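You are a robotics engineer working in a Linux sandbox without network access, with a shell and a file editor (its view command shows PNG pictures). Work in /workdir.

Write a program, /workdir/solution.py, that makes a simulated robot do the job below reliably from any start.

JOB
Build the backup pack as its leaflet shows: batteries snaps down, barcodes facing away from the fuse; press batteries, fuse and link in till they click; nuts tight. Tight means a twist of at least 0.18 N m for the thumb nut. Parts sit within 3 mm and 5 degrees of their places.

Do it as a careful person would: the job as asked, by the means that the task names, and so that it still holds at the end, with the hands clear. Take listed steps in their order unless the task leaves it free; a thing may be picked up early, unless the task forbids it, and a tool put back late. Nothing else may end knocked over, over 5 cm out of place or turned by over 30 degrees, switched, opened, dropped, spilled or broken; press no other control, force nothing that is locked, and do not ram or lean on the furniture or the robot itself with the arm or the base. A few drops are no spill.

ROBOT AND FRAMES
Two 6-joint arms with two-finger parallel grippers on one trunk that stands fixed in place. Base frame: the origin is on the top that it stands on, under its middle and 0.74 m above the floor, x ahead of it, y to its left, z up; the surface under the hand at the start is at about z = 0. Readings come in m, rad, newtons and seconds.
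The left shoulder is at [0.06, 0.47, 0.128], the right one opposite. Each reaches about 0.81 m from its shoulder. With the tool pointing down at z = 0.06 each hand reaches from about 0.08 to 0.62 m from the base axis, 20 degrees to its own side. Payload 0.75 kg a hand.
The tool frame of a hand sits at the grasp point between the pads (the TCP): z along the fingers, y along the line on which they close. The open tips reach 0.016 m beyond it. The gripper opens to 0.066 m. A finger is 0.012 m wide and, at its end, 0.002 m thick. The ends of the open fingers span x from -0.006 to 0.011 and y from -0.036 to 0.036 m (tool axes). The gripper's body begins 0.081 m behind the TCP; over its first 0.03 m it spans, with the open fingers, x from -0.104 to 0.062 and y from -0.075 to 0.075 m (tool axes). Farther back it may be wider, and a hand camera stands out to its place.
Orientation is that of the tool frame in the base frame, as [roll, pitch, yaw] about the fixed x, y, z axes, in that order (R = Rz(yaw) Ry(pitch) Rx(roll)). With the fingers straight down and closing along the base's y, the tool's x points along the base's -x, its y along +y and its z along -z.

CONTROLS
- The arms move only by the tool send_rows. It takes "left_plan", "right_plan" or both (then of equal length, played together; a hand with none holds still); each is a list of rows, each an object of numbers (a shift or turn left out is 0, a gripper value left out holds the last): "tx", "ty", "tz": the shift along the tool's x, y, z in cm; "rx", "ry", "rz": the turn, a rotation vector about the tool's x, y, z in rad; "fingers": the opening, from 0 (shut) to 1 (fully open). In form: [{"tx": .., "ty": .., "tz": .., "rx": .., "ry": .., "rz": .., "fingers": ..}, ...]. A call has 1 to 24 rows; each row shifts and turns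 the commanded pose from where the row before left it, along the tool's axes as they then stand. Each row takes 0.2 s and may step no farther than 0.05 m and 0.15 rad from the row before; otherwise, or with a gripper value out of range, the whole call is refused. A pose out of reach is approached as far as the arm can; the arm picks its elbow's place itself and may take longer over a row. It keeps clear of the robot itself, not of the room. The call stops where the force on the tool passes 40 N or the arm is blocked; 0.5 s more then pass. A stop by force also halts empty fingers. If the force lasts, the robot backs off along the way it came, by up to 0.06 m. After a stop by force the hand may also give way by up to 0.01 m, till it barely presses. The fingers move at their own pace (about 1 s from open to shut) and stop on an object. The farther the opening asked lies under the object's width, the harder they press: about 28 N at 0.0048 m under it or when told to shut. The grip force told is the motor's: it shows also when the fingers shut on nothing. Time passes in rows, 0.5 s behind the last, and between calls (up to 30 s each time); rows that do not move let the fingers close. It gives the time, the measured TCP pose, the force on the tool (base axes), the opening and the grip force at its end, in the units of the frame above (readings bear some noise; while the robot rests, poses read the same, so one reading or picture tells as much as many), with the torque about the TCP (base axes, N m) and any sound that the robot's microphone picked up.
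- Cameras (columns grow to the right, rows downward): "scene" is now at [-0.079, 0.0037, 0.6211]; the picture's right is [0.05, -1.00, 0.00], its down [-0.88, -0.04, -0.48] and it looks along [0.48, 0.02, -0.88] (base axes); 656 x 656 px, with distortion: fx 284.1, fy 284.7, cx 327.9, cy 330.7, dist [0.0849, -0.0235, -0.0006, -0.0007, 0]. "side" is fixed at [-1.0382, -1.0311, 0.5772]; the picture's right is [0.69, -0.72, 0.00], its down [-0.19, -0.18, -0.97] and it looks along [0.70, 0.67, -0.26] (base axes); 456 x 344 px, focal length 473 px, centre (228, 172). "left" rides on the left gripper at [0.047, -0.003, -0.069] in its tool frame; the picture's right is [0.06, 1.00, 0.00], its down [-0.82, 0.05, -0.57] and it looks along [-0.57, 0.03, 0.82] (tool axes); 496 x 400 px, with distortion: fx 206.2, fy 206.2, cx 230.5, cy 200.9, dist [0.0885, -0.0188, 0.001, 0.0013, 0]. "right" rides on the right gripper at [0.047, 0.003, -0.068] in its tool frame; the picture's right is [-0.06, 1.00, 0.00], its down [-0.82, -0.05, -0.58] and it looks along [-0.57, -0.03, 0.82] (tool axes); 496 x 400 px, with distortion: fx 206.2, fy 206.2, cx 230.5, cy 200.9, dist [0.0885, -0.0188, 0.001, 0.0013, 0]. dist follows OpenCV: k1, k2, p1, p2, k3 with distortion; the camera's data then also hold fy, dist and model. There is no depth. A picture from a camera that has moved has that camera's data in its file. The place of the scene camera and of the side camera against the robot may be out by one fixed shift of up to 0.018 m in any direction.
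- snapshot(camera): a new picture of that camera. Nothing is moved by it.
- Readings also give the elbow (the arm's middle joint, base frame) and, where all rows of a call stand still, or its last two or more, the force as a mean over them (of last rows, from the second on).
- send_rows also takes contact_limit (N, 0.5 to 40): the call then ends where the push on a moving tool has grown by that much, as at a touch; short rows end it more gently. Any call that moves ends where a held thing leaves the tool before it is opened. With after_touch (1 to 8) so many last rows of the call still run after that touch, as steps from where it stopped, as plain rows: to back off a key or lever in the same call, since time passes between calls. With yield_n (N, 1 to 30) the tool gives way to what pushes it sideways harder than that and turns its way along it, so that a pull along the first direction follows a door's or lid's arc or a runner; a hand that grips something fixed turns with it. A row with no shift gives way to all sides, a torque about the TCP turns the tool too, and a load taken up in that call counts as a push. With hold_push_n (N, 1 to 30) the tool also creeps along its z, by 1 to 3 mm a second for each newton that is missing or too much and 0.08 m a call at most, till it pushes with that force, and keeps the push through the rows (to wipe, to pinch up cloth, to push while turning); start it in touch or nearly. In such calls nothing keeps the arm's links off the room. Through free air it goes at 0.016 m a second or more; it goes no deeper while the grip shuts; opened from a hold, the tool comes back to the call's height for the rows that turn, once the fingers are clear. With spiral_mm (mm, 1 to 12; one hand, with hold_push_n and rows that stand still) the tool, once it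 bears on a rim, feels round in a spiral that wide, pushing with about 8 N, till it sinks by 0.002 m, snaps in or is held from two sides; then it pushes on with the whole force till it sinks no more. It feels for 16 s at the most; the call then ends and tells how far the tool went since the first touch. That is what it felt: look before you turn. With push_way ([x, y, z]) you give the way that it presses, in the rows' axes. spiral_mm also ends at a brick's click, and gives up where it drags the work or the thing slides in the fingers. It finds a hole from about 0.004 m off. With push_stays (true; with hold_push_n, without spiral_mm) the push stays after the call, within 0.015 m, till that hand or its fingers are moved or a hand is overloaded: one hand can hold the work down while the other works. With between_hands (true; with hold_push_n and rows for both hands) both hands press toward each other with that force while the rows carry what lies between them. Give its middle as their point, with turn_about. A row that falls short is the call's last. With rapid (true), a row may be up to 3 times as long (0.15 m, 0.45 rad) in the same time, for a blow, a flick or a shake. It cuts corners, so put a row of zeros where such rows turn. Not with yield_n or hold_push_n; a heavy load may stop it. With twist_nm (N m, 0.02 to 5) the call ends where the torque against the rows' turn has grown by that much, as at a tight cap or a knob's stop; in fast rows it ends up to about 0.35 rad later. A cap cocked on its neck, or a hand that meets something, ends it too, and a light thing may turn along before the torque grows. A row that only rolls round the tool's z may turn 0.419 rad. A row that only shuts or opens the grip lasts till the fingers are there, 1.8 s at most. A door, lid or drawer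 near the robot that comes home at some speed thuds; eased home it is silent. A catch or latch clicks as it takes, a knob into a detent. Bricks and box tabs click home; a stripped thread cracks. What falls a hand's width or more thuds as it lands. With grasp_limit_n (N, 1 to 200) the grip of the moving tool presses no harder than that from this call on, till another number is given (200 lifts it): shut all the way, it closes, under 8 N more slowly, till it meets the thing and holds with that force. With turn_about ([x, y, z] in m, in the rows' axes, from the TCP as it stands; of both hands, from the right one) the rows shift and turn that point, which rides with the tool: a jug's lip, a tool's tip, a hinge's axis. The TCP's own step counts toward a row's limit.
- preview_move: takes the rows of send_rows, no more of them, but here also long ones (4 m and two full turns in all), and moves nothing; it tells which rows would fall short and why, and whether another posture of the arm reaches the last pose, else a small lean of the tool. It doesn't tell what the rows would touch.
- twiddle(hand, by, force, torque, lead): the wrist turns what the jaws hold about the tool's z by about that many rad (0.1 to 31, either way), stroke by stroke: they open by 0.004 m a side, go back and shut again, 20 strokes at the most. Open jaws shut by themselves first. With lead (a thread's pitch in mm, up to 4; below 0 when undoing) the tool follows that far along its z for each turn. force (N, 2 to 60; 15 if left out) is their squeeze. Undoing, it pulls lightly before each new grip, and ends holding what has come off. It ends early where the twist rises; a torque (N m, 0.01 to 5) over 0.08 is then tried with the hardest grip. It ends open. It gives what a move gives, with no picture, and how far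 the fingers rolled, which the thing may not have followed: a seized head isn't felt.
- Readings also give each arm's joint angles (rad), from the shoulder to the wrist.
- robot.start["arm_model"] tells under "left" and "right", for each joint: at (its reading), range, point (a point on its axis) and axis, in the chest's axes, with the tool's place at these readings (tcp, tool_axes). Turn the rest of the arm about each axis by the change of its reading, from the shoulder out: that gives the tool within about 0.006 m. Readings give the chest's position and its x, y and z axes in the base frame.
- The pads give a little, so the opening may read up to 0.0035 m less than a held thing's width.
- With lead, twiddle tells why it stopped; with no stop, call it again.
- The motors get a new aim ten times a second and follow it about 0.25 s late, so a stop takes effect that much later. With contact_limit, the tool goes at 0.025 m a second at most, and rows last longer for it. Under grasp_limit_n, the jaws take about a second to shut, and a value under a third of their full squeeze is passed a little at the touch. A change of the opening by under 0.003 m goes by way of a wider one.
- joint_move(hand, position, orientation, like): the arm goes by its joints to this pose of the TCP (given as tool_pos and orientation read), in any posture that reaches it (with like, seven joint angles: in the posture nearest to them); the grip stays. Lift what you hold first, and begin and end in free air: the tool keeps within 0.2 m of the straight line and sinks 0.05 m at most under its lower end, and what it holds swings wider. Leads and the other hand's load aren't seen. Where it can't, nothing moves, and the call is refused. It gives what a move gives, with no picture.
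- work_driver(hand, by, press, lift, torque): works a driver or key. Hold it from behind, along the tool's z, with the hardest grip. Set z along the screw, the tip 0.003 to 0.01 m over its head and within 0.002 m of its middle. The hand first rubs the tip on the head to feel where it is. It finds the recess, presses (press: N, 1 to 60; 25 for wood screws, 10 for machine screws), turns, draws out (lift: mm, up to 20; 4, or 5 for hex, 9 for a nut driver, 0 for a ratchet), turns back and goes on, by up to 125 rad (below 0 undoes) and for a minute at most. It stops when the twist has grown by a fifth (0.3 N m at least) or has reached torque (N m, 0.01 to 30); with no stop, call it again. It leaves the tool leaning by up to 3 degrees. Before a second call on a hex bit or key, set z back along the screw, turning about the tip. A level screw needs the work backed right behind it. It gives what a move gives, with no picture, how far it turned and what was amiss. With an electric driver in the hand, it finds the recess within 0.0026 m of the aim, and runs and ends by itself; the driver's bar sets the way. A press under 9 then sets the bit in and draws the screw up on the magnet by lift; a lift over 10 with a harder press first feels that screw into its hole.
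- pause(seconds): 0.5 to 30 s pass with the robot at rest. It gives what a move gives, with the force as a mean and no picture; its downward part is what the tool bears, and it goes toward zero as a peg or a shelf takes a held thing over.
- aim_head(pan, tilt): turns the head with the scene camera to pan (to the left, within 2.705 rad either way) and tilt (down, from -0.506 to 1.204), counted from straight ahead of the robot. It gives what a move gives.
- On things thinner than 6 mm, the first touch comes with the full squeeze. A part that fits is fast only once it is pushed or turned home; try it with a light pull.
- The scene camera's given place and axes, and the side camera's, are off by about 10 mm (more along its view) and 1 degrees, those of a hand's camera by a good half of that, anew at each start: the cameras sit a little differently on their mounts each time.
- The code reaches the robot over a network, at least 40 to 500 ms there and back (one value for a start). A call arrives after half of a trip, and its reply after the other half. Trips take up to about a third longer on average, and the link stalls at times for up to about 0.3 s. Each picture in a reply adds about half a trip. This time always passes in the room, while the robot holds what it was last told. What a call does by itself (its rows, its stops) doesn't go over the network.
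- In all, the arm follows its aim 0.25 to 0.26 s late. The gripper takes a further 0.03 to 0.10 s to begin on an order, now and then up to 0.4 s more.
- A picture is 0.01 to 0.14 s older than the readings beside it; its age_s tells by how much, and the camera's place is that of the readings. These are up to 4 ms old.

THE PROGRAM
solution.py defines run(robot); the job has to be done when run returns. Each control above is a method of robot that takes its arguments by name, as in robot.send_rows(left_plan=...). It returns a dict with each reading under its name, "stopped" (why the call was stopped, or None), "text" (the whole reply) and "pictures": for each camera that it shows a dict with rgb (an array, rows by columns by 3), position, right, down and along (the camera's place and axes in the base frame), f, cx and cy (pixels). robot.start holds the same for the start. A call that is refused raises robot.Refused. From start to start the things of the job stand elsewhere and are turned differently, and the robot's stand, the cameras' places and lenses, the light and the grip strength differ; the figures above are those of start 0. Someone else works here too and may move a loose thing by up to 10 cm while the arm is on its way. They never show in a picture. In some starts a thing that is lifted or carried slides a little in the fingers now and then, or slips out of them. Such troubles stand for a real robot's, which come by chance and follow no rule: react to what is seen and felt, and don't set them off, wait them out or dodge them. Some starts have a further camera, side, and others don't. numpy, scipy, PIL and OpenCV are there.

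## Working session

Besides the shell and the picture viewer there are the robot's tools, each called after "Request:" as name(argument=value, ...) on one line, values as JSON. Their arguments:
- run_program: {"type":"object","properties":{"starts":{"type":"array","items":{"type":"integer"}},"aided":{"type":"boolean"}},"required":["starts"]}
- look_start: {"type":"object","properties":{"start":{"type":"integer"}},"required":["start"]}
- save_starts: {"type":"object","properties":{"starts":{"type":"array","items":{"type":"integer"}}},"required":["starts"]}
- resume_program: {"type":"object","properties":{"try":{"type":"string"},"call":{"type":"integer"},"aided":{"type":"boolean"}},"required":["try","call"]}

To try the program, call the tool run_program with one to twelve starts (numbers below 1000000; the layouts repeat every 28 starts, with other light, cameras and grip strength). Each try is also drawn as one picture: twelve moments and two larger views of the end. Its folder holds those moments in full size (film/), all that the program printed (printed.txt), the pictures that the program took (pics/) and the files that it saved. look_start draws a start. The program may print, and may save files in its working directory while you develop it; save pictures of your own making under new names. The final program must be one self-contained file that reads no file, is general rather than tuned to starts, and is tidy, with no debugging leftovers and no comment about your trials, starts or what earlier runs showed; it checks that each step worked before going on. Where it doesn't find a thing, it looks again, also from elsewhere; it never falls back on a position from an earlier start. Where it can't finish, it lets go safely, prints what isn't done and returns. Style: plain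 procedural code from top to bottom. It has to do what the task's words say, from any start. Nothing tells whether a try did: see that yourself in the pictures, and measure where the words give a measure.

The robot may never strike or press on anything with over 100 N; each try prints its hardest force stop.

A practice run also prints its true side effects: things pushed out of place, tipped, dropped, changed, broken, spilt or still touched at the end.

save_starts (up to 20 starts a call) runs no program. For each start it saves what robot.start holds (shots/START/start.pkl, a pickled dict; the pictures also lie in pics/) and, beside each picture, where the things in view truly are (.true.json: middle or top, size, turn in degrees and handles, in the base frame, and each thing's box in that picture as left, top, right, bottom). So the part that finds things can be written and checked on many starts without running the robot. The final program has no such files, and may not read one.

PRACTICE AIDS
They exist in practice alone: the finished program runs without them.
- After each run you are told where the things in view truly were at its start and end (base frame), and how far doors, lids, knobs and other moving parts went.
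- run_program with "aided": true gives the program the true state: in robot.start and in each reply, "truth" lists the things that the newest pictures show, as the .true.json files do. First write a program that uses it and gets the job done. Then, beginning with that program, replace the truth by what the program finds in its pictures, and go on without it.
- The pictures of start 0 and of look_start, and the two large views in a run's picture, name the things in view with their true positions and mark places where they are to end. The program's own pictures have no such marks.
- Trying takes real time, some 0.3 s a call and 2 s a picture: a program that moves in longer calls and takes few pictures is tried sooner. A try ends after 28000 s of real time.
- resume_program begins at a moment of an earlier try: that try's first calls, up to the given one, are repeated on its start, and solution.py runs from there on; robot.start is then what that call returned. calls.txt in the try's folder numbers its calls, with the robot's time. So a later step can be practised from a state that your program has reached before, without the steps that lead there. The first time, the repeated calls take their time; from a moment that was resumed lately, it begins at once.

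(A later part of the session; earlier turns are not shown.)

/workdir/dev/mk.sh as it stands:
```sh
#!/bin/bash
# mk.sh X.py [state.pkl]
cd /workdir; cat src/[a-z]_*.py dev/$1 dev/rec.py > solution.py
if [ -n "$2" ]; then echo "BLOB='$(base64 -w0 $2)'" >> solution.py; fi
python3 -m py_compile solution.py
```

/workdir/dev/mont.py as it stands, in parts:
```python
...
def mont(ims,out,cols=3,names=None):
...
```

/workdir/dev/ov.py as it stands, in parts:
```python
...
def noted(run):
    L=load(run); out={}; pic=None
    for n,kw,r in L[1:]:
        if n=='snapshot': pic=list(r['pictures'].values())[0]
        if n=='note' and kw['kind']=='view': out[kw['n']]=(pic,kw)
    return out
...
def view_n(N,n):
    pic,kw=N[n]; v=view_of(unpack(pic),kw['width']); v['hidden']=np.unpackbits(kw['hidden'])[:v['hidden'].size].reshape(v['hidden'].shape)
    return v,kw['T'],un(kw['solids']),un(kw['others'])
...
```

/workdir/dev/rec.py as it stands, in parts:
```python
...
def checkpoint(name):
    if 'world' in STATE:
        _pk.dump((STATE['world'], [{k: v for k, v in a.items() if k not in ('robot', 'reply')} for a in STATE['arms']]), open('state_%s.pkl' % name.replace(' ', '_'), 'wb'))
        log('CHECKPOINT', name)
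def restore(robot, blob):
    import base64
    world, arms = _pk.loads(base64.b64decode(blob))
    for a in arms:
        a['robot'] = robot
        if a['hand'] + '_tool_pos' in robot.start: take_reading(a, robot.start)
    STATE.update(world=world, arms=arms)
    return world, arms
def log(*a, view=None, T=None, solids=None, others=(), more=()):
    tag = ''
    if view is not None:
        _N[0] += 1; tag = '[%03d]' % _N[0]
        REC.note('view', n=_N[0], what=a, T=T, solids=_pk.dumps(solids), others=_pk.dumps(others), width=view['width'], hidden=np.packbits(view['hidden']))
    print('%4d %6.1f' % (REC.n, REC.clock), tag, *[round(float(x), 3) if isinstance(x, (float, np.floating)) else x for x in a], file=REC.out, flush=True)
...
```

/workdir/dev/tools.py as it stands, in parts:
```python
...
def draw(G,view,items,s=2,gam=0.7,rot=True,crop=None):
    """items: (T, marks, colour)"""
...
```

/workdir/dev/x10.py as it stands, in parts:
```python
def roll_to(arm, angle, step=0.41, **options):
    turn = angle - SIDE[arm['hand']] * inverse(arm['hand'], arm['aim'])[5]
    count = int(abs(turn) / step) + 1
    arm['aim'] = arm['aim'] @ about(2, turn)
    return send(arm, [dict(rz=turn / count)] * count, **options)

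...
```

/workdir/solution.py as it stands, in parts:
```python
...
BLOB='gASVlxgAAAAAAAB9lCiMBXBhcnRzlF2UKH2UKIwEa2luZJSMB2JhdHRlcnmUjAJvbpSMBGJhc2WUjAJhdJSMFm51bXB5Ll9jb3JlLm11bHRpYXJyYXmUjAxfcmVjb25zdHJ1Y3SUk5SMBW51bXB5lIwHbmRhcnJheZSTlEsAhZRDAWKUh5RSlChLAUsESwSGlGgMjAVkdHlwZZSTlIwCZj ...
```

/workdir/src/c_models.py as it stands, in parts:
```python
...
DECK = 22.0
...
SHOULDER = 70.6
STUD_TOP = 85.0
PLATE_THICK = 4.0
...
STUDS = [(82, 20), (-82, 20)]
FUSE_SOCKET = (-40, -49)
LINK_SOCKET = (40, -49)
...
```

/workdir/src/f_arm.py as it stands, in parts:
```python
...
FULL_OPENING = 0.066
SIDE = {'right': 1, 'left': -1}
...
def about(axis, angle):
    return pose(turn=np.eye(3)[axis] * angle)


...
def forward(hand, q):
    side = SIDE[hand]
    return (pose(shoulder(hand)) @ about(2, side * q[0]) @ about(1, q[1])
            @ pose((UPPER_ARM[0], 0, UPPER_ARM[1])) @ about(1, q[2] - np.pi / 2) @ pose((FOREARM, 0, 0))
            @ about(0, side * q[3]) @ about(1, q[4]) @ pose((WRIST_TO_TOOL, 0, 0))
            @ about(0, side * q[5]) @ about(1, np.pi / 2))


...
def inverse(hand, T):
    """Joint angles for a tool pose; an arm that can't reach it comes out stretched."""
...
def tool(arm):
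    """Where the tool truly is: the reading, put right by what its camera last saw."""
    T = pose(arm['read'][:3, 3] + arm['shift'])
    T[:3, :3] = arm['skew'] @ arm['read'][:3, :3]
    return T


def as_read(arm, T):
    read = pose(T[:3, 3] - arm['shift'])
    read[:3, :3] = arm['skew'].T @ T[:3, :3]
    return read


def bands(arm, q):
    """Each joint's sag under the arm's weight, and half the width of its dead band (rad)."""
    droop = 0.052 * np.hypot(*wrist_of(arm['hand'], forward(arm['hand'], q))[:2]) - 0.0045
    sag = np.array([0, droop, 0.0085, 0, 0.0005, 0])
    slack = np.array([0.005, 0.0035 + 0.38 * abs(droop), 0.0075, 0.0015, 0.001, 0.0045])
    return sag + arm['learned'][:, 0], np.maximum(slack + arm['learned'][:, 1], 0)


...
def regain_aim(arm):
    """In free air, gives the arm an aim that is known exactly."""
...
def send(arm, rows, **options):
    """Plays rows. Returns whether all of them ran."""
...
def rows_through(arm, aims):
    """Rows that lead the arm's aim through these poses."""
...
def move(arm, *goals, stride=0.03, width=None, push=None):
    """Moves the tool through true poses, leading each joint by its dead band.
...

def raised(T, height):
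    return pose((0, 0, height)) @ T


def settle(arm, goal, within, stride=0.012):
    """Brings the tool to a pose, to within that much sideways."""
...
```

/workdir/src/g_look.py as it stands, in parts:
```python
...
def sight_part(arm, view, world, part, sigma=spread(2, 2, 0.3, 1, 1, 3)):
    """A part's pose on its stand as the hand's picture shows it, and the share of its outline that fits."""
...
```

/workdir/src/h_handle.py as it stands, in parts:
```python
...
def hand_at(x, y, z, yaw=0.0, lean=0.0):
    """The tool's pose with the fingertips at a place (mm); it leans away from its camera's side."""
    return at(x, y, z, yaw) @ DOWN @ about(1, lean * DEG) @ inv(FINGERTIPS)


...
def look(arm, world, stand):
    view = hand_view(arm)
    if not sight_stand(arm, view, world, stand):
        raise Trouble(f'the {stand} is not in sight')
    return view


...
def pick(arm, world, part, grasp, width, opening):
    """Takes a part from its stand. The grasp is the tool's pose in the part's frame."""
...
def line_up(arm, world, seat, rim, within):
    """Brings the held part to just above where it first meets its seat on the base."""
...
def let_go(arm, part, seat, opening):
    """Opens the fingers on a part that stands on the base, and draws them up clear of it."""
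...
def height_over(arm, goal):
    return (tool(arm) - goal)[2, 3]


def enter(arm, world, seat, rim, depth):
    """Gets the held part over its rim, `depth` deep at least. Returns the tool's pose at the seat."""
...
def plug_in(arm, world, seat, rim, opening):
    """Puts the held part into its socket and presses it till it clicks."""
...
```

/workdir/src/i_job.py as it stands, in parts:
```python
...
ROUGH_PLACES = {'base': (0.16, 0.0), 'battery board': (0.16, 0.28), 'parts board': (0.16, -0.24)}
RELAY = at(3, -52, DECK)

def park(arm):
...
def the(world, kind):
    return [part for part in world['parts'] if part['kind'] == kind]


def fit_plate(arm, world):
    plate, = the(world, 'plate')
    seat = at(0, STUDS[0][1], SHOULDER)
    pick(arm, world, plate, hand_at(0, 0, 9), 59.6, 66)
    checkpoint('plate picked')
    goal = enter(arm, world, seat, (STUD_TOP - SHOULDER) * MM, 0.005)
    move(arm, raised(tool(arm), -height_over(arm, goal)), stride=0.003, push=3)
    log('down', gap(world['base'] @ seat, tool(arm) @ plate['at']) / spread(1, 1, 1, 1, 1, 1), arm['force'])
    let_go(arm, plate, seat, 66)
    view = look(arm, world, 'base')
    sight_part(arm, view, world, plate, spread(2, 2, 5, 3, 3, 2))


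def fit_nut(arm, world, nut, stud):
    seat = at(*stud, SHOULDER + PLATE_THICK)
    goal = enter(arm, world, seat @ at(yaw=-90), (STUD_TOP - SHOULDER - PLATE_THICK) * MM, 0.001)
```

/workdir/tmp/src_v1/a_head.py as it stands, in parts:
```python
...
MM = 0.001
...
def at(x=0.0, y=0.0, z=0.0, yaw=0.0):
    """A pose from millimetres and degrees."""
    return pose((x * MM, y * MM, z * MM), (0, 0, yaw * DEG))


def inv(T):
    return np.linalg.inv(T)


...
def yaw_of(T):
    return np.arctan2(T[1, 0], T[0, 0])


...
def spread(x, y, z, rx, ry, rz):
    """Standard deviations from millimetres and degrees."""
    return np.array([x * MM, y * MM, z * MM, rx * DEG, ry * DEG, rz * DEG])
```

Request:
resume_program(try="017_start11", call=163, aided=true)

```text
start 11: the program ran to its end; ended at 415 s after 68 calls; force stops 0; side effects: pack nut is still touched; picture: runs/018_start11/film.png
truly, at the start (base frame, m): backup pack base middle [0.165, 0.055, 0.043], turned -93.0 degrees; clamp plate middle [0.172, -0.235, 0.028], turned -90.0 degrees; backup battery middle [0.184, 0.366, 0.032], turned -85.0 degrees; backup battery middle [0.19, 0.306, 0.032], turned 95.0 degrees; backup battery middle [0.195, 0.247, 0.032], turned -85.0 degrees; backup battery middle [0.129, 0.361, 0.032], turned 95.0 degrees; backup battery middle [0.135, 0.301, 0.032], turned -85.0 degrees; backup battery middle [0.141, 0.242, 0.032], turned -85.0 degrees; thumb nut middle [0.107, -0.266, 0.016], turned 90.0 degrees; thumb nut middle [0.108, -0.313, 0.016], turned 90.0 degrees; fuse carrier middle [0.106, -0.166, 0.025], turned -90.0 degrees; link plug middle [0.107, -0.218, 0.027], turned 90.0 degrees; teal t-shirt middle [0.365, -0.481, 0.011], its own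 corners (two of the hem, then the upper outer ends) [[0.485, -0.457, 0.013], [0.483, -0.522, 0.009], [0.397, -0.551, 0.009], [0.398, -0.408, 0.011]], the middle of its top edge [0.49, -0.478, 0.008], 28% lying open; yellow t-shirt middle [0.315, 0.519, 0.011], its own corners (two of the hem, then the upper outer ends) [[0.435, 0.543, 0.013], [0.433, 0.478, 0.009], [0.347, 0.449, 0.009], [0.348, 0.592, 0.011]], the middle of its top edge [0.44, 0.522, 0.008], 27% lying open; box leaflet middle [0.621, -0.412, 0.133], turned -90.0 degrees; battery board middle [0.155, 0.303, 0.011], turned -85.0 degrees
truly, at the end (base frame, m): backup pack base middle [0.165, 0.055, 0.043], turned -93.0 degrees; clamp plate middle [0.185, 0.054, 0.082], turned -92.0 degrees; backup battery middle [0.204, 0.01, 0.045], turned -93.0 degrees; backup battery middle [0.162, 0.012, 0.045], turned -93.0 degrees; backup battery middle [0.164, 0.055, 0.045], turned -93.0 degrees; backup battery middle [0.167, 0.099, 0.045], turned -93.0 degrees; thumb nut middle [0.181, -0.027, 0.082], turned -31.0 degrees; thumb nut middle [0.108, -0.313, 0.016], turned 90.0 degrees; fuse carrier middle [0.106, -0.166, 0.025], turned -90.0 degrees; link plug middle [0.107, -0.218, 0.027], turned 90.0 degrees; battery board middle [0.155, 0.304, 0.011], turned -85.0 degrees; backup pack leaflet middle [0.387, 0.027, 0.133], turned -96.0 degrees; clamp board middle [0.139, -0.236, 0.009], turned -90.0 degrees; yellow t-shirt middle [0.315, 0.519, 0.011], its own corners (two of the hem, then the upper outer ends) [[0.435, 0.543, 0.013], [0.433, 0.478, 0.009], [0.347, 0.449, 0.009], [0.348, 0.592, 0.011]], the middle of its top edge [0.44, 0.522, 0.008], 27% lying open; vacuum head leaflet middle [0.621,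 0.02, 0.133], turned -90.0 degrees
```

```bash
cd /workdir; cat runs/018_start11/log.txt | cut -c1-330
```

```text
   1    0.0   > preview_move None ['right hand would fall short: row 7, 8, 9, 10 (row 7: joint 6 at its end (1 is at the shoulder); short by 0.002 m and 0.332 rad; another posture of the arm reaches the last pose)']
   1    0.0  {'stopped': None, 'text': 'right hand would fall short: row 7, 8, 9, 10 (row 7: joint 6 at its end (1 is at the shoulder); short by 0.002 m and 0.332 rad; another posture of the arm reaches the last pose)', 'right hand would fall short': 'row 7, 8, 9, 10 (row 7: joint 6 at its end (1 is at the shoulder); short by 0.
   2  300.4  rest [0.  0.  0.1] q6 1.30 [ 0.   0.9 -0.8] [-0.02, -0.01, -0.01] 26.3 21.2 [([0.181, -0.027, 0.088], -3.0)]
   3  301.5  limit [0.  0.  0.1] q6 1.30 [-0.3 -1.2 -0.7] [-0.02, -0.08, 0.0] 26.2 10.9 [([0.181, -0.027, 0.088], -3.0)]
   4  303.2  turned [-0.9 -0.8 -0.1] q6 2.84 [-0.7 -1.7  0.7] [-0.06, 0.09, 0.08] 26.2 11.0 [([0.181, -0.027, 0.088], -91.0)]
   7  309.2  back [-0.3  0.4  0.1] q6 -2.84 [-0.5  0.3  0.4] [-0.03, -0.01, -0.02] 36.4 0.1 [([0.181, -0.027, 0.088], -91.0)]
   8  310.9  shut [-0.6  0.7  0.2] q6 -2.85 [ 0.8  0.  -0.1] [0.02, -0.02, 0.0] 25.5 9.9 [([0.181, -0.027, 0.088], -91.0)]
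   9  314.6  turned [-0.9  0.7 -0.2] q6 2.84 [ 1.   1.6 -0.1] [-0.02, 0.01, 0.06] 25.5 10.2 [([0.181, -0.027, 0.087], -59.0)]
  12  320.8  back [-0.4  0.9 -0.5] q6 -2.84 [ 0.5  0.6 -0.6] [0.05, -0.02, 0.0] 36.8 0.1 [([0.181, -0.027, 0.087], -59.0)]
  13  322.4  shut [-0.1  0.7 -0.5] q6 -2.85 [ 0.1 -0.1  1.6] [-0.06, -0.03, -0.01] 24.7 10.6 [([0.181, -0.027, 0.087], -59.0)]
  14  326.1  turned [-0.8  0.9 -1. ] q6 2.84 [1.3 1.8 0.5] [-0.04, -0.01, 0.03] 24.7 10.4 [([0.181, -0.027, 0.086], -23.0)]
  17  332.1  back [-1.3  0.5 -0.7] q6 -2.84 [-0.9 -0.1  0.2] [-0.05, 0.03, -0.03] 35.5 0.1 [([0.181, -0.027, 0.086], -23.0)]
  18  333.8  shut [-0.3  0.6 -0.6] q6 -2.85 [-0.9  0.1  0.1] [-0.09, 0.05, -0.02] 25.9 10.5 [([0.181, -0.027, 0.086], -23.0)]
  19  337.5  turned [-0.8  1.  -1.1] q6 2.83 [ 0.3  2.1 -0.7] [-0.03, -0.07, 0.05] 24.5 9.9 [([0.181, -0.027, 0.086], 23.0)]
  22  343.4  back [-0.2  1.  -1.5] q6 -2.83 [0.2 0.  0.2] [-0.03, 0.0, -0.03] 35.6 0.0 [([0.181, -0.027, 0.086], 22.0)]
  23  345.1  shut [ 0.2  1.  -1.5] q6 -2.84 [-0.4  0.6  1.2] [-0.04, 0.03, 0.0] 25.0 10.1 [([0.181, -0.027, 0.086], 23.0)]
  24  348.9  turned [-0.7  1.4 -1.9] q6 2.84 [ 0.   2.6 -0.2] [-0.01, -0.03, 0.03] 24.6 8.7 [([0.181, -0.027, 0.085], 68.0)]
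  27  354.8  back [-0.1  0.8 -1.9] q6 -2.83 [-0.4  1.1  0.8] [-0.02, 0.01, 0.0] 35.6 0.1 [([0.181, -0.027, 0.085], 68.0)]
  28  356.5  shut [ 0.5  1.  -2.5] q6 -2.85 [0.1 0.9 0.2] [0.09, 0.02, 0.04] 25.6 10.0 [([0.181, -0.027, 0.085], 68.0)]
  29  360.2  turned [-0.8  1.  -3.1] q6 2.84 [ 0.6 -0.4  0.1] [-0.07, 0.01, 0.08] 24.6 8.4 [([0.181, -0.027, 0.084], 113.0)]
  32  366.1  back [ 0.   1.3 -2.8] q6 -2.83 [-0.8  1.5 -0.1] [-0.04, 0.01, 0.01] 35.5 0.1 [([0.181, -0.027, 0.084], 112.0)]
  33  368.0  shut [-0.4  0.5 -3.2] q6 -2.84 [ 0.  -0.1  2.7] [-0.07, -0.04, -0.05] 25.5 9.9 [([0.181, -0.027, 0.084], 114.0)]
  34  371.7  turned [-0.9  0.9 -3.5] q6 2.83 [ 0.3  0.8 -0.2] [-0.04, -0.06, 0.06] 24.7 9.8 [([0.181, -0.027, 0.083], 158.0)]
  37  377.9  back [-0.3  0.6 -3.3] q6 -2.84 [ 0.1 -0.5 -0.9] [-0.02, 0.0, -0.03] 35.2 0.1 [([0.181, -0.027, 0.083], 158.0)]
  38  379.6  shut [-0.1  0.5 -3.2] q6 -2.85 [ 0.9 -0.4  2.2] [-0.04, 0.0, -0.05] 25.2 9.6 [([0.181, -0.027, 0.083], 159.0)]
  39  382.6   > send_rows stopped in row 10 (right hand): the torque grew by the amount asked; the commanded pose is now the measured one ['stopped in row 10 (right hand): the torque grew by the amount asked; the commanded pose is now the measured one']
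  39  382.6  turned [-4.7 -2.6 -3.7] q6 0.65 [-2.6 -6.7  0.5] [-0.02, 0.06, -0.16] 25.2 7.9 [([0.181, -0.027, 0.082], -19.0)]
  39  382.6  CHECKPOINT snug
  40  383.8  open [-4.  -1.  -3.9] q6 0.64 [-0.3 -0.7  0.6] [-0.03, 0.0, -0.06] 36.0 0.0 [([0.181, -0.027, 0.082], -19.0)]
  42  386.2  back [ 2.6  2.9 -3.9] q6 -0.01 [-0.1 -0.6  0.3] [0.0, -0.02, -0.01] 36.0 0.0 [([0.181, -0.027, 0.082], -19.0)]
  43  387.5  shut [ 0.6  3.5 -4. ] q6 -0.01 [-1.2  1.   1.4] [0.03, 0.11, -0.04] 26.0 20.9 [([0.181, -0.027, 0.082], -19.0)]
  44  388.6  inch [ 0.7  3.6 -4. ] q6 0.02 [-0.4  0.7  2. ] [-0.02, 0.05, 0.16] 26.0 20.8 [([0.181, -0.027, 0.082], -19.0)]
  45  389.7  inch [ 1.   3.7 -4. ] q6 0.07 [-0.3  0.3  0.8] [0.01, 0.01, 0.15] 26.0 21.1 [([0.181, -0.027, 0.082], -20.0)]
  46  390.9  inch [ 1.5  3.9 -3.7] q6 0.13 [-0.9  1.7  2.9] [-0.06, 0.06, 0.1] 25.9 20.7 [([0.181, -0.027, 0.082], -20.0)]
  47  392.1  inch [ 1.3  3.4 -3.9] q6 0.18 [-0.7  0.5 -0.4] [0.08, -0.04, 0.05] 25.8 20.6 [([0.181, -0.027, 0.082], -20.0)]
  48  393.2  inch [ 1.5  3.4 -3.9] q6 0.22 [ 0.  -0.4  1. ] [-0.02, 0.03, 0.05] 25.6 21.1 [([0.181, -0.027, 0.082], -20.0)]
  49  394.2  inch [ 1.9  3.4 -4. ] q6 0.28 [0.  0.7 0.8] [-0.01, 0.02, -0.04] 25.2 20.7 [([0.181, -0.027, 0.082], -20.0)]
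  50  395.4  inch [ 2.   3.1 -4. ] q6 0.32 [ 0.5 -0.6  1.8] [0.0, 0.01, -0.02] 25.2 20.3 [([0.181, -0.027, 0.082], -20.0)]
  51  396.5  inch [ 2.4  3.1 -4. ] q6 0.38 [-0.2  0.9  1.8] [-0.09, 0.0, -0.06] 24.5 20.8 [([0.181, -0.027, 0.082], -20.0)]
  52  397.8  inch [ 2.4  2.9 -4.1] q6 0.42 [-0.8  0.3  0.8] [0.02, 0.01, 0.21] 24.2 20.9 [([0.181, -0.027, 0.082], -20.0)]
  53  398.9  inch [ 2.6  3.3 -4.2] q6 0.47 [0.7 0.3 2. ] [-0.11, -0.05, 0.3] 24.2 21.0 [([0.181, -0.027, 0.082], -21.0)]
  54  400.0  inch [ 2.8  3.2 -4.2] q6 0.51 [ 0.3 -0.5  1.7] [-0.1, -0.05, 0.33] 24.2 21.6 [([0.181, -0.027, 0.082], -23.0)]
  55  401.0  inch [ 3.   3.1 -4.2] q6 0.56 [0.8 0.  3.4] [-0.09, -0.06, 0.35] 24.2 21.1 [([0.181, -0.027, 0.082], -26.0)]
  56  402.1  inch [ 3.2  2.8 -4.2] q6 0.61 [1.1 0.2 1.6] [-0.09, -0.03, 0.42] 24.3 21.4 [([0.181, -0.027, 0.082], -28.0)]
  57  403.2  inch [ 3.7  2.8 -4.2] q6 0.66 [ 1.  -0.9  0.8] [-0.06, -0.01, 0.37] 24.6 20.6 [([0.181, -0.027, 0.082], -29.0)]
  58  404.2  inch [ 4.5  2.9 -4.1] q6 0.71 [ 1.8 -0.1  2.7] [-0.08, 0.02, 0.32] 24.7 20.8 [([0.181, -0.027, 0.082], -29.0)]
  59  405.5  inch [ 5.  3. -4.] q6 0.77 [ 1.3 -1.1  0.1] [0.06, -0.04, 0.34] 25.4 21.6 [([0.181, -0.027, 0.082], -30.0)]
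  60  406.6  inch [ 5.8  2.7 -4.1] q6 0.81 [ 2.3 -1.   2.7] [-0.11, -0.03, 0.33] 25.5 20.8 [([0.181, -0.027, 0.082], -30.0)]
  61  407.6  inch [ 6.2  2.7 -4.1] q6 0.87 [2.1 0.3 2.8] [-0.12, 0.02, 0.3] 25.6 21.6 [([0.181, -0.027, 0.082], -30.0)]
  62  408.7  inch [ 7.3  2.6 -4.1] q6 0.92 [ 1.6 -0.8  2.5] [-0.09, 0.02, 0.24] 25.9 21.2 [([0.181, -0.027, 0.082], -30.0)]
  63  409.8  inch [ 8.   2.4 -4.2] q6 0.97 [2.4 0.1 0.5] [0.04, -0.07, 0.13] 25.9 21.0 [([0.181, -0.027, 0.082], -30.0)]
  64  410.9  inch [12.7  2.8 -3.8] q6 1.02 [5.7 4.4 0.9] [-0.02, -0.08, 0.03] 22.5 20.6 [([0.181, -0.027, 0.082], -30.0)]
  65  411.9  inch [14.2  2.3 -4. ] q6 1.07 [5.  4.  0.6] [-0.07, -0.02, 0.05] 21.0 21.3 [([0.181, -0.027, 0.082], -30.0)]
  66  413.0  inch [14.7  1.9 -4.1] q6 1.12 [4.3 1.5 2. ] [0.02, -0.07, 0.06] 20.7 21.1 [([0.181, -0.027, 0.082], -30.0)]
  67  414.1  inch [15.2  1.4 -4.1] q6 1.17 [ 4.5  1.9 -0.4] [0.07, -0.14, 0.07] 20.4 21.0 [([0.181, -0.027, 0.082], -30.0)]
  68  415.2  inch [15.9  0.7 -4.1] q6 1.21 [ 5.4  2.3 -0.4] [0.08, -0.11, 0.28] 20.1 21.0 [([0.181, -0.027, 0.082], -31.0)]
```

```bash
cd /workdir; python3 - <<'E'
f=open('src/f_arm.py').read()
f=f.replace('''def raised(T, height):''','''def roll_to(arm, angle, step, **options):
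    """Rolls the tool round its own axis, to an angle of the wrist. Returns whether it got there."""
    turn = angle - SIDE[arm['hand']] * inverse(arm['hand'], arm['aim'])[5]
    count = int(abs(turn) / step) + 1
    arm['aim'] = arm['aim'] @ about(2, turn)
    return send(arm, [dict(rz=turn / count)] * count, **options)


def rest_at(arm, T):
    """Aims the tool so that it bears on nothing when it is on the axis of T."""
    hand = arm['hand']
    q = inverse(hand, as_read(arm, T))
    q -= bands(arm, q)[0]
    q[5] = inverse(hand, arm['aim'])[5]
    send(arm, rows_through(arm, [forward(hand, q)]))


def raised(T, height):''')
open('src/f_arm.py','w').write(f)
j=open('src/i_job.py').read()
j=j[:j.index('def fit_nut')]
j=j.replace("RELAY = at(3, -52, DECK)","RELAY = at(3, -55, DECK)\nSTROKE = 2.85\nPITCH = 0.001")
j=j.replace("    sight_part(arm, view, world, plate, spread(2, 2, 5, 3, 3, 2))\n","    plate['at'] = sight_part(arm, view, world, plate, spread(1, 1, 0.3, 0.3, 0.3, 1))[0]\n")
j+='''def rolled(arm, T):
    """T, turned round its own z as the tool now is."""
    return T @ about(2, yaw_of(inv(T) @ tool(arm)))


def screw_down(arm, world, nut, seat):
    """Runs the held nut down its stud with a light grip, then tightens it with the full one."""
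    side = SIDE[arm['hand']]
    axis = world['base'] @ seat @ hand_at(0, 0, 3.5) @ at(3)
    height = height_over(arm, axis)
    turned, stops = 0.0, 0
    rest_at(arm, tool(arm))
    for _ in range(20):
        send(arm, [dict(fingers=0)], grasp_limit_n=200 if stops else 10)
        begin = side * arm['joints'][5]
        if stops:
            free = roll_to(arm, begin + 0.9, 0.05, twist_nm=0.25)
        else:
            free = roll_to(arm, STROKE, 0.41, twist_nm=0.12)
        turned += side * arm['joints'][5] - begin
        log('stroke', free, turned, side * arm['joints'][5] - begin, (tool(arm) - axis)[:3, 3] * 1000, arm['width'] * 1000, arm['reply'][arm['hand'] + '_moment'], [(t['centre'],t['yaw']) for t in arm['reply'].get('truth',[]) if 'nut' in t['name'] and t['centre'][2]>0.05])
        stops = 0 if free else stops + 1
        send(arm, [dict(fingers=0.038 / FULL_OPENING)], grasp_limit_n=200)
        if stops == 3:
            break
        goal = raised(axis, max(height - PITCH * turned / (2 * np.pi), 0.001))
        if not arm['aim known']:
            move(arm, raised(rolled(arm, goal), 0.022), stride=0.01, push=0)
            regain_aim(arm)
            move(arm, raised(goal, 0.018), stride=0.01)
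            arm['held'] = None
            nut.update(on='base', at=seat)
            view = look(arm, world, 'base')
            sight_part(arm, view, world, nut, spread(1, 1, 4, 1, 1, 1))
            settle(arm, goal, 0.0015, stride=0.006)
        rest_at(arm, goal)
        if not stops:
            roll_to(arm, -STROKE, 0.41)
    arm['held'] = None
    nut.update(on='base', at=seat)
    move(arm, raised(tool(arm), 0.035), stride=0.012, push=0)
    view = look(arm, world, 'base')
    sight_part(arm, view, world, nut, spread(1, 1, 4, 1, 1, 1))


def fit_nut(arm, world, nut, stud, yaw):
    pick(arm, world, nut, hand_at(0, 0, 3.5, yaw) @ at(3), 27, 36)
    seat = at(*stud, SHOULDER + PLATE_THICK)
    enter(arm, world, seat @ at(yaw=-yaw), (STUD_TOP - SHOULDER - PLATE_THICK) * MM, 0.002)
    screw_down(arm, world, nut, seat)


def relay_nut(arm, world, nut):
    pick(arm, world, nut, hand_at(0, 0, 4.5, 90, 12), 27, 36)
    goal = line_up(arm, world, RELAY @ at(yaw=-90), 0.012, 0.002)
    move(arm, goal, stride=0.004, push=2)
    let_go(arm, nut, RELAY, 34)


def fit_fuse(arm, world):
    fuse, = the(world, 'fuse')
    pick(arm, world, fuse, hand_at(0, 0, 18, 90, -25), 13.8, 26)
    plug_in(arm, world, at(*FUSE_SOCKET, DECK), 0.0098, 22)


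def fit_link(arm, world):
    link, = the(world, 'link')
    pick(arm, world, link, hand_at(0, 0, 19), 22, 36)
    plug_in(arm, world, at(*LINK_SOCKET, DECK), 0.0117, 30)
'''
open('src/i_job.py','w').write(j)
E
cat > dev/x11.py <<'E'

def run(robot):
    world,arms=restore(robot,BLOB); L,R=arms
    inner,outer=the(world,'nut')
    relay_nut(R,world,outer); checkpoint('relay')
    fit_nut(R,world,inner,STUDS[0],90); park(R); checkpoint('nut1')
    fit_nut(L,world,outer,STUDS[1],0); park(L); checkpoint('nut2')
    fit_fuse(R,world); checkpoint('fuse')
    fit_link(R,world); checkpoint('link'); park(R)
E
dev/mk.sh x11.py runs/016_start11/state_plate.pkl
```

```text
(no output)
```

Request:
resume_program(try="016_start11", call=148, aided=true)

```text
start 11: the program ran to its end; ended at 821 s after 252 calls; force stops 0; side effects: none; picture: runs/019_start11/film.png
truly, at the start (base frame, m): backup pack base middle [0.165, 0.055, 0.043], turned -93.0 degrees; clamp plate middle [0.172, -0.235, 0.028], turned -90.0 degrees; backup battery middle [0.184, 0.366, 0.032], turned -85.0 degrees; backup battery middle [0.19, 0.306, 0.032], turned 95.0 degrees; backup battery middle [0.195, 0.247, 0.032], turned -85.0 degrees; backup battery middle [0.129, 0.361, 0.032], turned 95.0 degrees; backup battery middle [0.135, 0.301, 0.032], turned -85.0 degrees; backup battery middle [0.141, 0.242, 0.032], turned -85.0 degrees; thumb nut middle [0.107, -0.266, 0.016], turned 90.0 degrees; thumb nut middle [0.108, -0.313, 0.016], turned 90.0 degrees; fuse carrier middle [0.106, -0.166, 0.025], turned -90.0 degrees; link plug middle [0.107, -0.218, 0.027], turned 90.0 degrees; teal t-shirt middle [0.365, -0.481, 0.011], its own corners (two of the hem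, then the upper outer ends) [[0.485, -0.457, 0.013], [0.483, -0.522, 0.009], [0.397, -0.551, 0.009], [0.398, -0.408, 0.011]], the middle of its top edge [0.49, -0.478, 0.008], 28% lying open; yellow t-shirt middle [0.315, 0.519, 0.011], its own corners (two of the hem, then the upper outer ends) [[0.435, 0.543, 0.013], [0.433, 0.478, 0.009], [0.347, 0.449, 0.009], [0.348, 0.592, 0.011]], the middle of its top edge [0.44, 0.522, 0.008], 27% lying open; box leaflet middle [0.621, -0.412, 0.133], turned -90.0 degrees; battery board middle [0.155, 0.303, 0.011], turned -85.0 degrees
truly, at the end (base frame, m): backup pack base middle [0.165, 0.055, 0.043], turned -93.0 degrees; clamp plate middle [0.185, 0.054, 0.082], turned -92.0 degrees; backup battery middle [0.204, 0.01, 0.045], turned -93.0 degrees; backup battery middle [0.162, 0.012, 0.045], turned -93.0 degrees; backup battery middle [0.164, 0.055, 0.045], turned -93.0 degrees; backup battery middle [0.167, 0.099, 0.045], turned -93.0 degrees; thumb nut middle [0.263, -0.044, 0.013], turned 85.0 degrees; thumb nut middle [0.19, 0.136, 0.082], turned -120.0 degrees; fuse carrier middle [0.119, 0.098, 0.038], turned -93.0 degrees; link plug middle [0.114, 0.018, 0.039], turned 87.0 degrees; battery board middle [0.155, 0.304, 0.011], turned -85.0 degrees; clamp board middle [0.138, -0.236, 0.009], turned -89.0 degrees; teal t-shirt middle [0.365, -0.481, 0.011], its own corners (two of the hem, then the upper outer ends) [[0.485, -0.457, 0.013], [0.483, -0.522, 0.009], [0.397, -0.551, 0.009], [0.398, -0.408, 0.011]], the middle of its top edge [0.49, -0.478, 0.008], 28% lying open; yellow t-shirt middle [0.315, 0.519, 0.011], its own corners (two of the hem, then the upper outer ends) [[0.435, 0.543, 0.013], [0.433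, 0.478, 0.009], [0.347, 0.449, 0.009], [0.348, 0.592, 0.011]], the middle of its top edge [0.44, 0.522, 0.008], 27% lying open; backup pack leaflet middle [0.387, 0.027, 0.133], turned -96.0 degrees; box leaflet middle [0.621, -0.412, 0.133], turned -90.0 degrees
```

```bash
cd /workdir; grep -v "settle" runs/019_start11/log.txt | sed 's/; the commanded pose is now the measured one.*//' | cut -c1-200 | awk 'NR<=62 || (NR>62 && !/sight|part nut/)' | head -150
```

```text
   2  279.2 [001] sight parts board 0.932 178 [ 2.38 -7.77 -4.65 -1.24 -0.8   0.3 ]
   2  279.2 [002] part nut 0.983 59 [ 0.01 -0.02  0.02 -0.02  0.09  0.04]
   4  281.4 [003] sight parts board 0.832 183 [ 0.84  1.42  1.07  0.08 -0.24 -0.49]
   4  281.4 [004] part nut 0.823 51 [ 0.04 -0.05  0.03 -0.01  0.05  0.09]
   6  284.9  at grasp [-0.78 -0.34 -0.29  0.04  0.22  0.16] [-0.2  0.7  0.9]
   7  286.1  gripped 25.9 [-0.69 -0.34  0.24  0.09  0.14 -0.13] [0.3 2.  6.3]
  10  292.5 [005] held nut 0.75 36 [ 0.16 -0.04 -0.13  0.01  0.01  0.  ]
  10  292.5 [006] sight base 0.769 270 [ 0.28  2.58  2.2   1.67 -0.34 -1.77]
  12  294.5 [007] held nut 0.729 35 [ 0.01 -0.01 -0.02  0.01  0.01  0.01]
  12  294.5 [008] sight base 0.81 285 [0.01 0.08 1.75 0.91 0.14 0.11]
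  17  303.3  CHECKPOINT relay
  19  308.0 [009] sight parts board 0.928 167 [-1.56  3.18  0.07  0.37  0.11  0.16]
  19  308.0 [010] part nut 0.839 52 [-0.06  0.12  0.   -0.02  0.04  0.17]
  21  311.5  at grasp [-0.52 -0.38  0.3   0.2  -0.04  0.31] [ 0.  -0.3  1.9]
  22  312.8  gripped 26.0 [-0.12 -0.17  1.    0.14  0.19  0.33] [1.2 0.9 3.4]
  25  318.9 [011] held nut 0.971 33 [-0.18 -0.16  0.5   0.02  0.13  0.03]
  25  318.9 [012] sight base 0.863 170 [ 1.31 -0.98 -4.06  0.78  0.18  0.13]
  27  323.2  entered [ 0.25  0.03  8.91 -0.23  0.07  0.04] [-0.8 -0.3  7.6]
  28  335.6   > send_rows stopped in row 3 (right hand): it sank and bears again, or is held from two sides
  28  335.6  spiral [-16.28   5.54  -0.59  -0.34  -0.27  -0.03] [0.8 0.8 3.5]
  31  340.2   > send_rows stopped in row 4 (right hand): the torque grew by the amount asked
  31  340.2  stroke False 1.359 1.359 [15.95 -9.72 -1.38] 26.0 [-0.05, 0.08, 0.04] [([0.195, -0.035, 0.085], -86.0)]
  36  347.8 [013] sight base 0.563 142 [-0.56  0.79  0.47  0.64  0.31 -0.11]
  36  347.8 [014] part nut 0.0 0 [ 0.02  0.01  0.06 -0.    0.   -0.  ]
  40  358.1  stroke True 2.249 0.89 [ 0.99 -0.18  3.08] 5.2 [-0.03, 0.06, 0.06] [([0.202, -0.024, 0.082], -70.0)]
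  45  371.2  stroke True 7.934 5.685 [1.29 0.12 2.98] 5.5 [-0.02, 0.06, 0.03] []
  50  384.1  stroke True 13.618 5.683 [1.19 0.02 3.18] 5.7 [-0.02, 0.05, 0.03] []
  55  396.6  stroke True 19.305 5.687 [ 1.19 -0.38  3.08] 5.6 [-0.08, 0.05, 0.03] []
  60  409.9  stroke True 24.995 5.691 [ 1.19 -0.38  3.58] 5.5 [-0.03, 0.02, 0.06] []
  65  423.0  stroke True 30.68 5.685 [ 1.19 -0.48  3.28] 5.6 [0.0, 0.0, 0.06] []
  70  435.6  stroke True 36.368 5.687 [ 1.19 -0.08  3.48] 5.8 [-0.04, 0.01, 0.04] []
  75  449.1  stroke True 42.057 5.689 [ 1.19 -0.08  3.38] 5.7 [-0.06, 0.07, 0.02] []
  80  462.2  stroke True 47.747 5.69 [1.09 0.02 4.18] 5.7 [0.06, -0.04, 0.05] []
  85  475.5  stroke True 53.431 5.685 [1.09 0.12 4.08] 5.4 [-0.05, 0.07, 0.01] []
  90  488.9  stroke True 59.113 5.682 [1.29 0.12 4.48] 5.3 [-0.04, -0.01, 0.03] []
  95  502.1  stroke True 64.789 5.675 [1.19 0.22 3.88] 5.4 [0.0, 0.05, 0.03] []
 100  514.6  stroke True 70.468 5.679 [1.09 0.12 3.68] 5.6 [-0.07, -0.01, 0.03] []
 105  527.0  stroke True 76.157 5.689 [1.19 0.42 3.98] 5.9 [0.03, 0.01, 0.04] []
 110  539.6  stroke True 81.84 5.683 [1.09 0.12 3.78] 5.8 [-0.05, 0.01, 0.06] []
 115  552.6  stroke True 87.532 5.692 [1.19 0.32 3.88] 5.7 [-0.06, 0.04, 0.06] []
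 120  565.9  stroke True 93.226 5.694 [ 1.19 -0.38  3.68] 5.4 [-0.02, 0.03, 0.04] []
 125  578.5  stroke True 98.911 5.685 [1.09 0.42 4.08] 5.6 [-0.05, -0.04, 0.04] []
 130  591.7  stroke True 104.604 5.693 [ 1.09 -0.58  3.88] 5.6 [-0.04, 0.04, 0.04] []
 135  599.5 [015] sight base 0.708 199 [ 2.39 -8.73 -0.16 -4.48 -0.59  0.02]
 135  599.5 [016] part nut 0.0 0 [ 0.  0.  0.  0. -0.  0.]
 137  609.8  CHECKPOINT nut1
 139  613.5 [017] sight base 0.565 248 [ 0.15  2.14  1.21  0.2   0.04 -0.25]
 139  613.5 [018] part nut 0.633 38 [-0.39 -0.64 -0.02  0.04 -0.02 -0.07]
 141  617.8  at grasp [ 0.75  0.73  1.12 -0.2  -0.01  0.24] [-0.1  0.5  0.4]
 142  619.0  gripped 25.9 [ 0.67  0.94  1.62 -0.2  -0.    0.12] [-0.9  0.6  4. ]
 145  623.5 [019] held nut 1.0 34 [-2.17  0.11  3.46 -0.01  0.28 -0.02]
 145  623.5 [020] sight base 0.867 222 [ 0.61 -1.22 -0.96 -0.24 -0.15  0.5 ]
 147  625.5 [021] held nut 1.0 35 [-0.26  0.02  0.25 -0.01  0.21 -0.01]
 147  625.5 [022] sight base 0.93 253 [-1.04 -0.58 -0.3  -0.07  0.06 -0.25]
 149  629.4  entered [ 0.71 -0.1   7.15  0.02 -0.34  0.11] [-0.5  1.6  8.2]
 152  635.1  stroke True 3.953 3.953 [-2.73 -1.32  9.56] 26.4 [0.04, -0.01, 0.03] [([0.188, 0.135, 0.093], 132.0)]
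 157  646.7  stroke True 9.638 5.685 [-0.83 -0.12  9.96] 24.6 [-0.03, 0.07, 0.06] [([0.19, 0.136, 0.088], -69.0)]
 162  658.2  stroke True 15.323 5.685 [-0.33 -0.82  9.36] 24.6 [0.01, 0.03, 0.07] [([0.19, 0.136, 0.087], -25.0)]
 167  670.0  stroke True 21.015 5.692 [-0.33 -0.82  8.56] 24.7 [0.0, 0.08, 0.06] [([0.19, 0.136, 0.086], 20.0)]
 172  681.5  stroke True 26.701 5.686 [-0.23 -1.12  7.56] 24.7 [-0.01, 0.06, 0.08] [([0.19, 0.136, 0.085], 65.0)]
 177  693.8  stroke True 32.38 5.679 [ 0.07 -1.12  6.76] 24.6 [-0.04, 0.03, 0.06] [([0.19, 0.136, 0.084], 110.0)]
 182  705.5  stroke True 38.065 5.685 [ 0.17 -1.12  5.86] 24.6 [-0.07, 0.01, 0.04] [([0.19, 0.136, 0.083], 155.0)]
 187  717.2   > send_rows stopped in row 14 (left hand): the torque grew by the amount asked
 187  717.2  stroke False 43.267 5.203 [ 4.07 -1.52  4.86] 24.8 [-0.07, 0.0, -0.05] [([0.19, 0.136, 0.082], -115.0)]
 198  736.4   > send_rows stopped in row 3 (left hand): the torque grew by the amount asked
 198  736.4  stroke False 43.358 0.091 [ 0.95 -0.16  3.2 ] 24.6 [-0.01, 0.07, -0.1] [([0.19, 0.136, 0.082], -120.0)]
 207  748.2   > send_rows stopped in row 4 (left hand): the torque grew by the amount asked
 207  748.2  stroke False 43.478 0.12 [ 0.   -0.37  3.36] 24.3 [0.0, 0.05, -0.09] [([0.19, 0.136, 0.082], -120.0)]
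 212  755.4  CHECKPOINT nut2
 214  759.8 [030] part fuse 0.821 55 [-0.02  0.23 -0.02  0.33 -0.02 -0.51]
 216  761.7 [032] part fuse 1.0 70 [ 0.61 -0.1   0.01 -0.13  0.01 -0.08]
 218  765.4  at grasp [ 0.24  1.23 -0.64 -0.26  0.31 -0.28] [ 0.2 -0.1  0.9]
 219  766.7  gripped 12.9 [ 0.45 -1.07 -0.19 -0.06  0.02 -0.15] [ 1.6 -0.1  1.2]
 222  772.3 [033] held fuse 0.73 27 [-0.53  0.02 -0.57 -0.   -0.28 -0.09]
 224  774.6 [035] held fuse 0.757 28 [ 0.04  0.05 -0.1  -0.03 -0.    0.  ]
 227  779.8  entered [ 0.1   0.38  6.    0.05  0.19 -0.15] [ 1.  -1.1  4.2]
 228  782.1   > send_rows None ['heard: snap']
 228  782.1  pressed 13 [ 0.02  0.87 -0.69  0.21  0.29 -0.09] [ 0.1 -6.8 14.5] snap
 229  782.1 [037] held fuse 0.73 27 [-0.15 -0.01 -0.14  0.   -0.07 -0.05]
 229  782.1  SEATED fuse [-40. -49.] [-0.27 -0.21 -0.59  0.18  0.35  0.21]
 232  786.9  CHECKPOINT fuse
 234  791.4 [040] part link 1.0 48 [ 0.04 -0.04  0.   -0.08 -0.06 -0.04]
 236  793.2 [042] part link 1.0 48 [ 0.01 -0.06  0.02 -0.08  0.01 -0.11]
 238  796.8  at grasp [-0.26  0.06 -0.52 -0.16 -0.19  0.2 ] [-0.9 -0.1  0.5]
 239  798.1  gripped 20.9 [-0.66  0.06 -0.22 -0.27 -0.13  0.09] [-0.5  0.9  1.8]
 242  803.4 [043] held link 0.97 32 [-1.63  0.01 -0.27 -0.01 -0.74  0.  ]
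 244  805.7 [045] held link 0.941 32 [-0.04 -0.    0.02  0.01 -0.03  0.  ]
 246  809.5  entered [ 0.03  0.76  7.49  0.21  0.05 -0.27] [0.9 0.1 5. ]
 247  811.8   > send_rows None ['heard: snap']
 247  811.8  pressed 13 [-0.06  0.85 -0.51  0.21  0.03 -0.04] [-0.4 -1.  13.5] snap
 248  811.8 [047] held link 0.939 31 [-0.   -0.03  0.07  0.01 -0.07  0.  ]
 248  811.8  SEATED link [ 40. -49.] [ 0.02  0.   -0.53  0.29 -0.13  0.15]
 251  817.3  CHECKPOINT link
```

```bash
cd /workdir; S=1.1 C=3 python3 dev/ov.py 19_11 3+4 7+8 11+12 17+18 21+22 35+36
```

```text
(no output)
```

View /workdir/tmp/m.png

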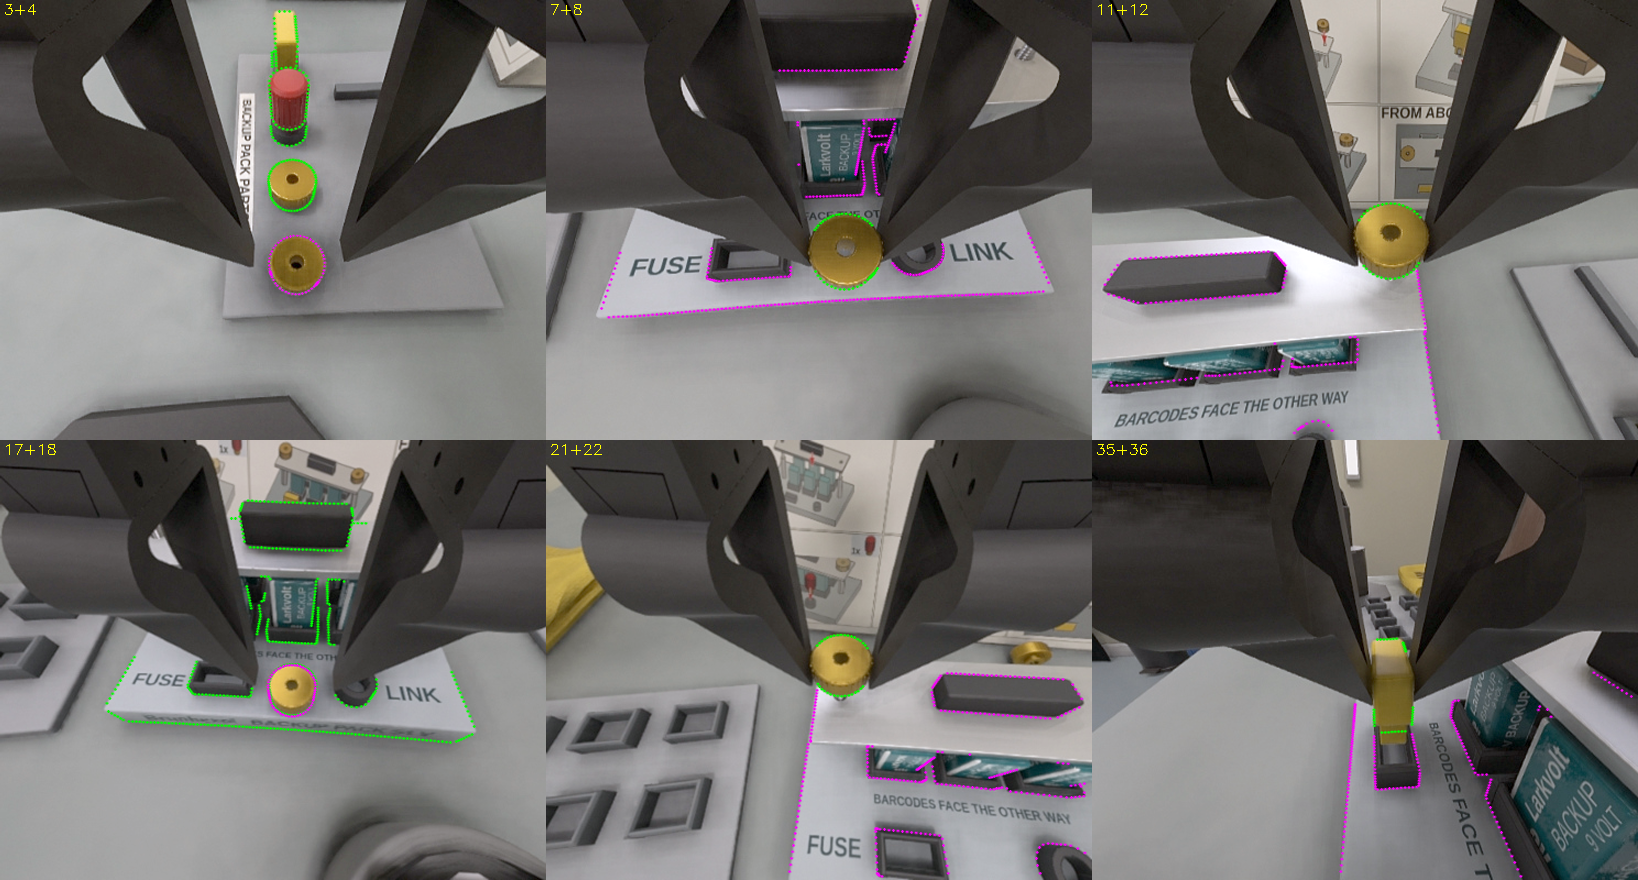

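```bash
cd /workdir; cat dev/b3.py | head -40; python3 - <<'E'
import sys; sys.path.insert(0,'dev')
from ov import *
ims=[]
for run,n,c in [('19_11',29,(170,120,330,300)),('19_11',35,(170,100,330,280)),('19_11',39,(170,100,330,280)),('19_11',45,(170,100,330,280)),('19_11',21,(170,100,330,280)),('16_11',19,(20,60,180,240))]:
    v,T,so,ot=view_n(noted(run),n); v['hidden'][:]=0
    ims.append(draw(globals(),v,[],s=3.2,crop=c))
mont(ims,'/workdir/tmp/m.png',3,list('abcdef'))
E
```

```text
from prep import *
def mbat(P):
    S=[box(0,0,200,140,0,8,'board')]
    for y in(35,-20):
        for x in(-60,0,60):
            S+=[box(x,y,P['hw'],P['hd'],8,P['hh'],'dark',0.1),box(x,y,P['bw'],P['bd'],8,P['bh'],'teal',P['be'])]
    return S
Pb=dict(hw=35,hd=26,hh=22,bw=26.5,bd=17,bh=56.5,be=2)
def mcl(P):
    S=[box(0,0,200,140,0,8,'board')]
    S+=[box(0,33,P['pw'],P['pd'],16,P['pt'],'light',P['pe']),box(0,P['hy'],P['hw'],P['hd'],P['pt'],39,'dark',P['he'])]
    S+=[box(-70,-32,P['sw'],P['sd'],8,P['sh'],'dark',0.1),box(-70,-32,P['fw'],P['fd'],P['sh'],P['fh'],'yellow',P['fe'])]
    S+=[drum(-18,-32,P['kd'],8,P['kh'],'dark',0.1),drum(-18,-32,P['ld'],P['kh'],P['lh'],'red',P['le'])]
    S+=[drum(x,-32,P['nd'],8,P['nh'],'yellow',P['ne']) for x in(P['n1'],P['n2'])]
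    return S
Pc=dict(pw=192,pd=54,pt=20,pe=0.5,hy=33,hw=56,hd=14,he=2,sw=35,sd=19,sh=18,fw=32,fd=14,fh=42,fe=1.5,kd=23,kh=20,ld=22,lh=45,le=2,nd=27,nh=23,ne=1,n1=30,n2=77)
if __name__=='__main__':
  ims=[]
  for tag,name,model,P in(('bat','battery board',mbat,Pb),('clamp','clamp board',mcl,Pc)):
    V=[]
    for run in('5_4','5_5'):
        D,tr=dataset(run)
        t=[t for t in tr if t['name']==name] or [dict(centre=[0.152,-0.249],yaw=-95)]
        B=tpose(t[0])
        for v in D:
            if v['tag']==tag:
                v['T0']=inv(v['tool']@v['mount'])@B
                v['T'],q,c=search(v,v['T0'],model(P),spread(15,15,15,4,4,4));V.append(v)
    P=bundle(V,model,P,[k for k in P if k not in('bh',)],reach=(5,4,4,3,3,2,2))
    for v in V:
        B=inv(v['T'])@inv(v['mount']); B0=inv(v['T0'])@inv(v['mount'])
        if v['run']=='5_4':print(v['run'],v['h'][0],np.round(B0[:3,3]*1000),'true-read',np.round((B[:3,3]-B0[:3,3])*1000,1),np.round(turn_of(B@inv(B0))/DEG,2))
    ims+=[draw(globals(),v,[(v['T'],outline(v,v['T'],model(P)),(0,255,0))],2.2,crop=(60,0,420,240)) for v in ((V[14],V[16],V[20]) if tag=='bat' else (V[2],V[3],V[6]))]
    pickle.dump((V,P),open(f'../tmp/V{tag}.pkl','wb'))
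  mont(ims,'../tmp/a.png',2)
```

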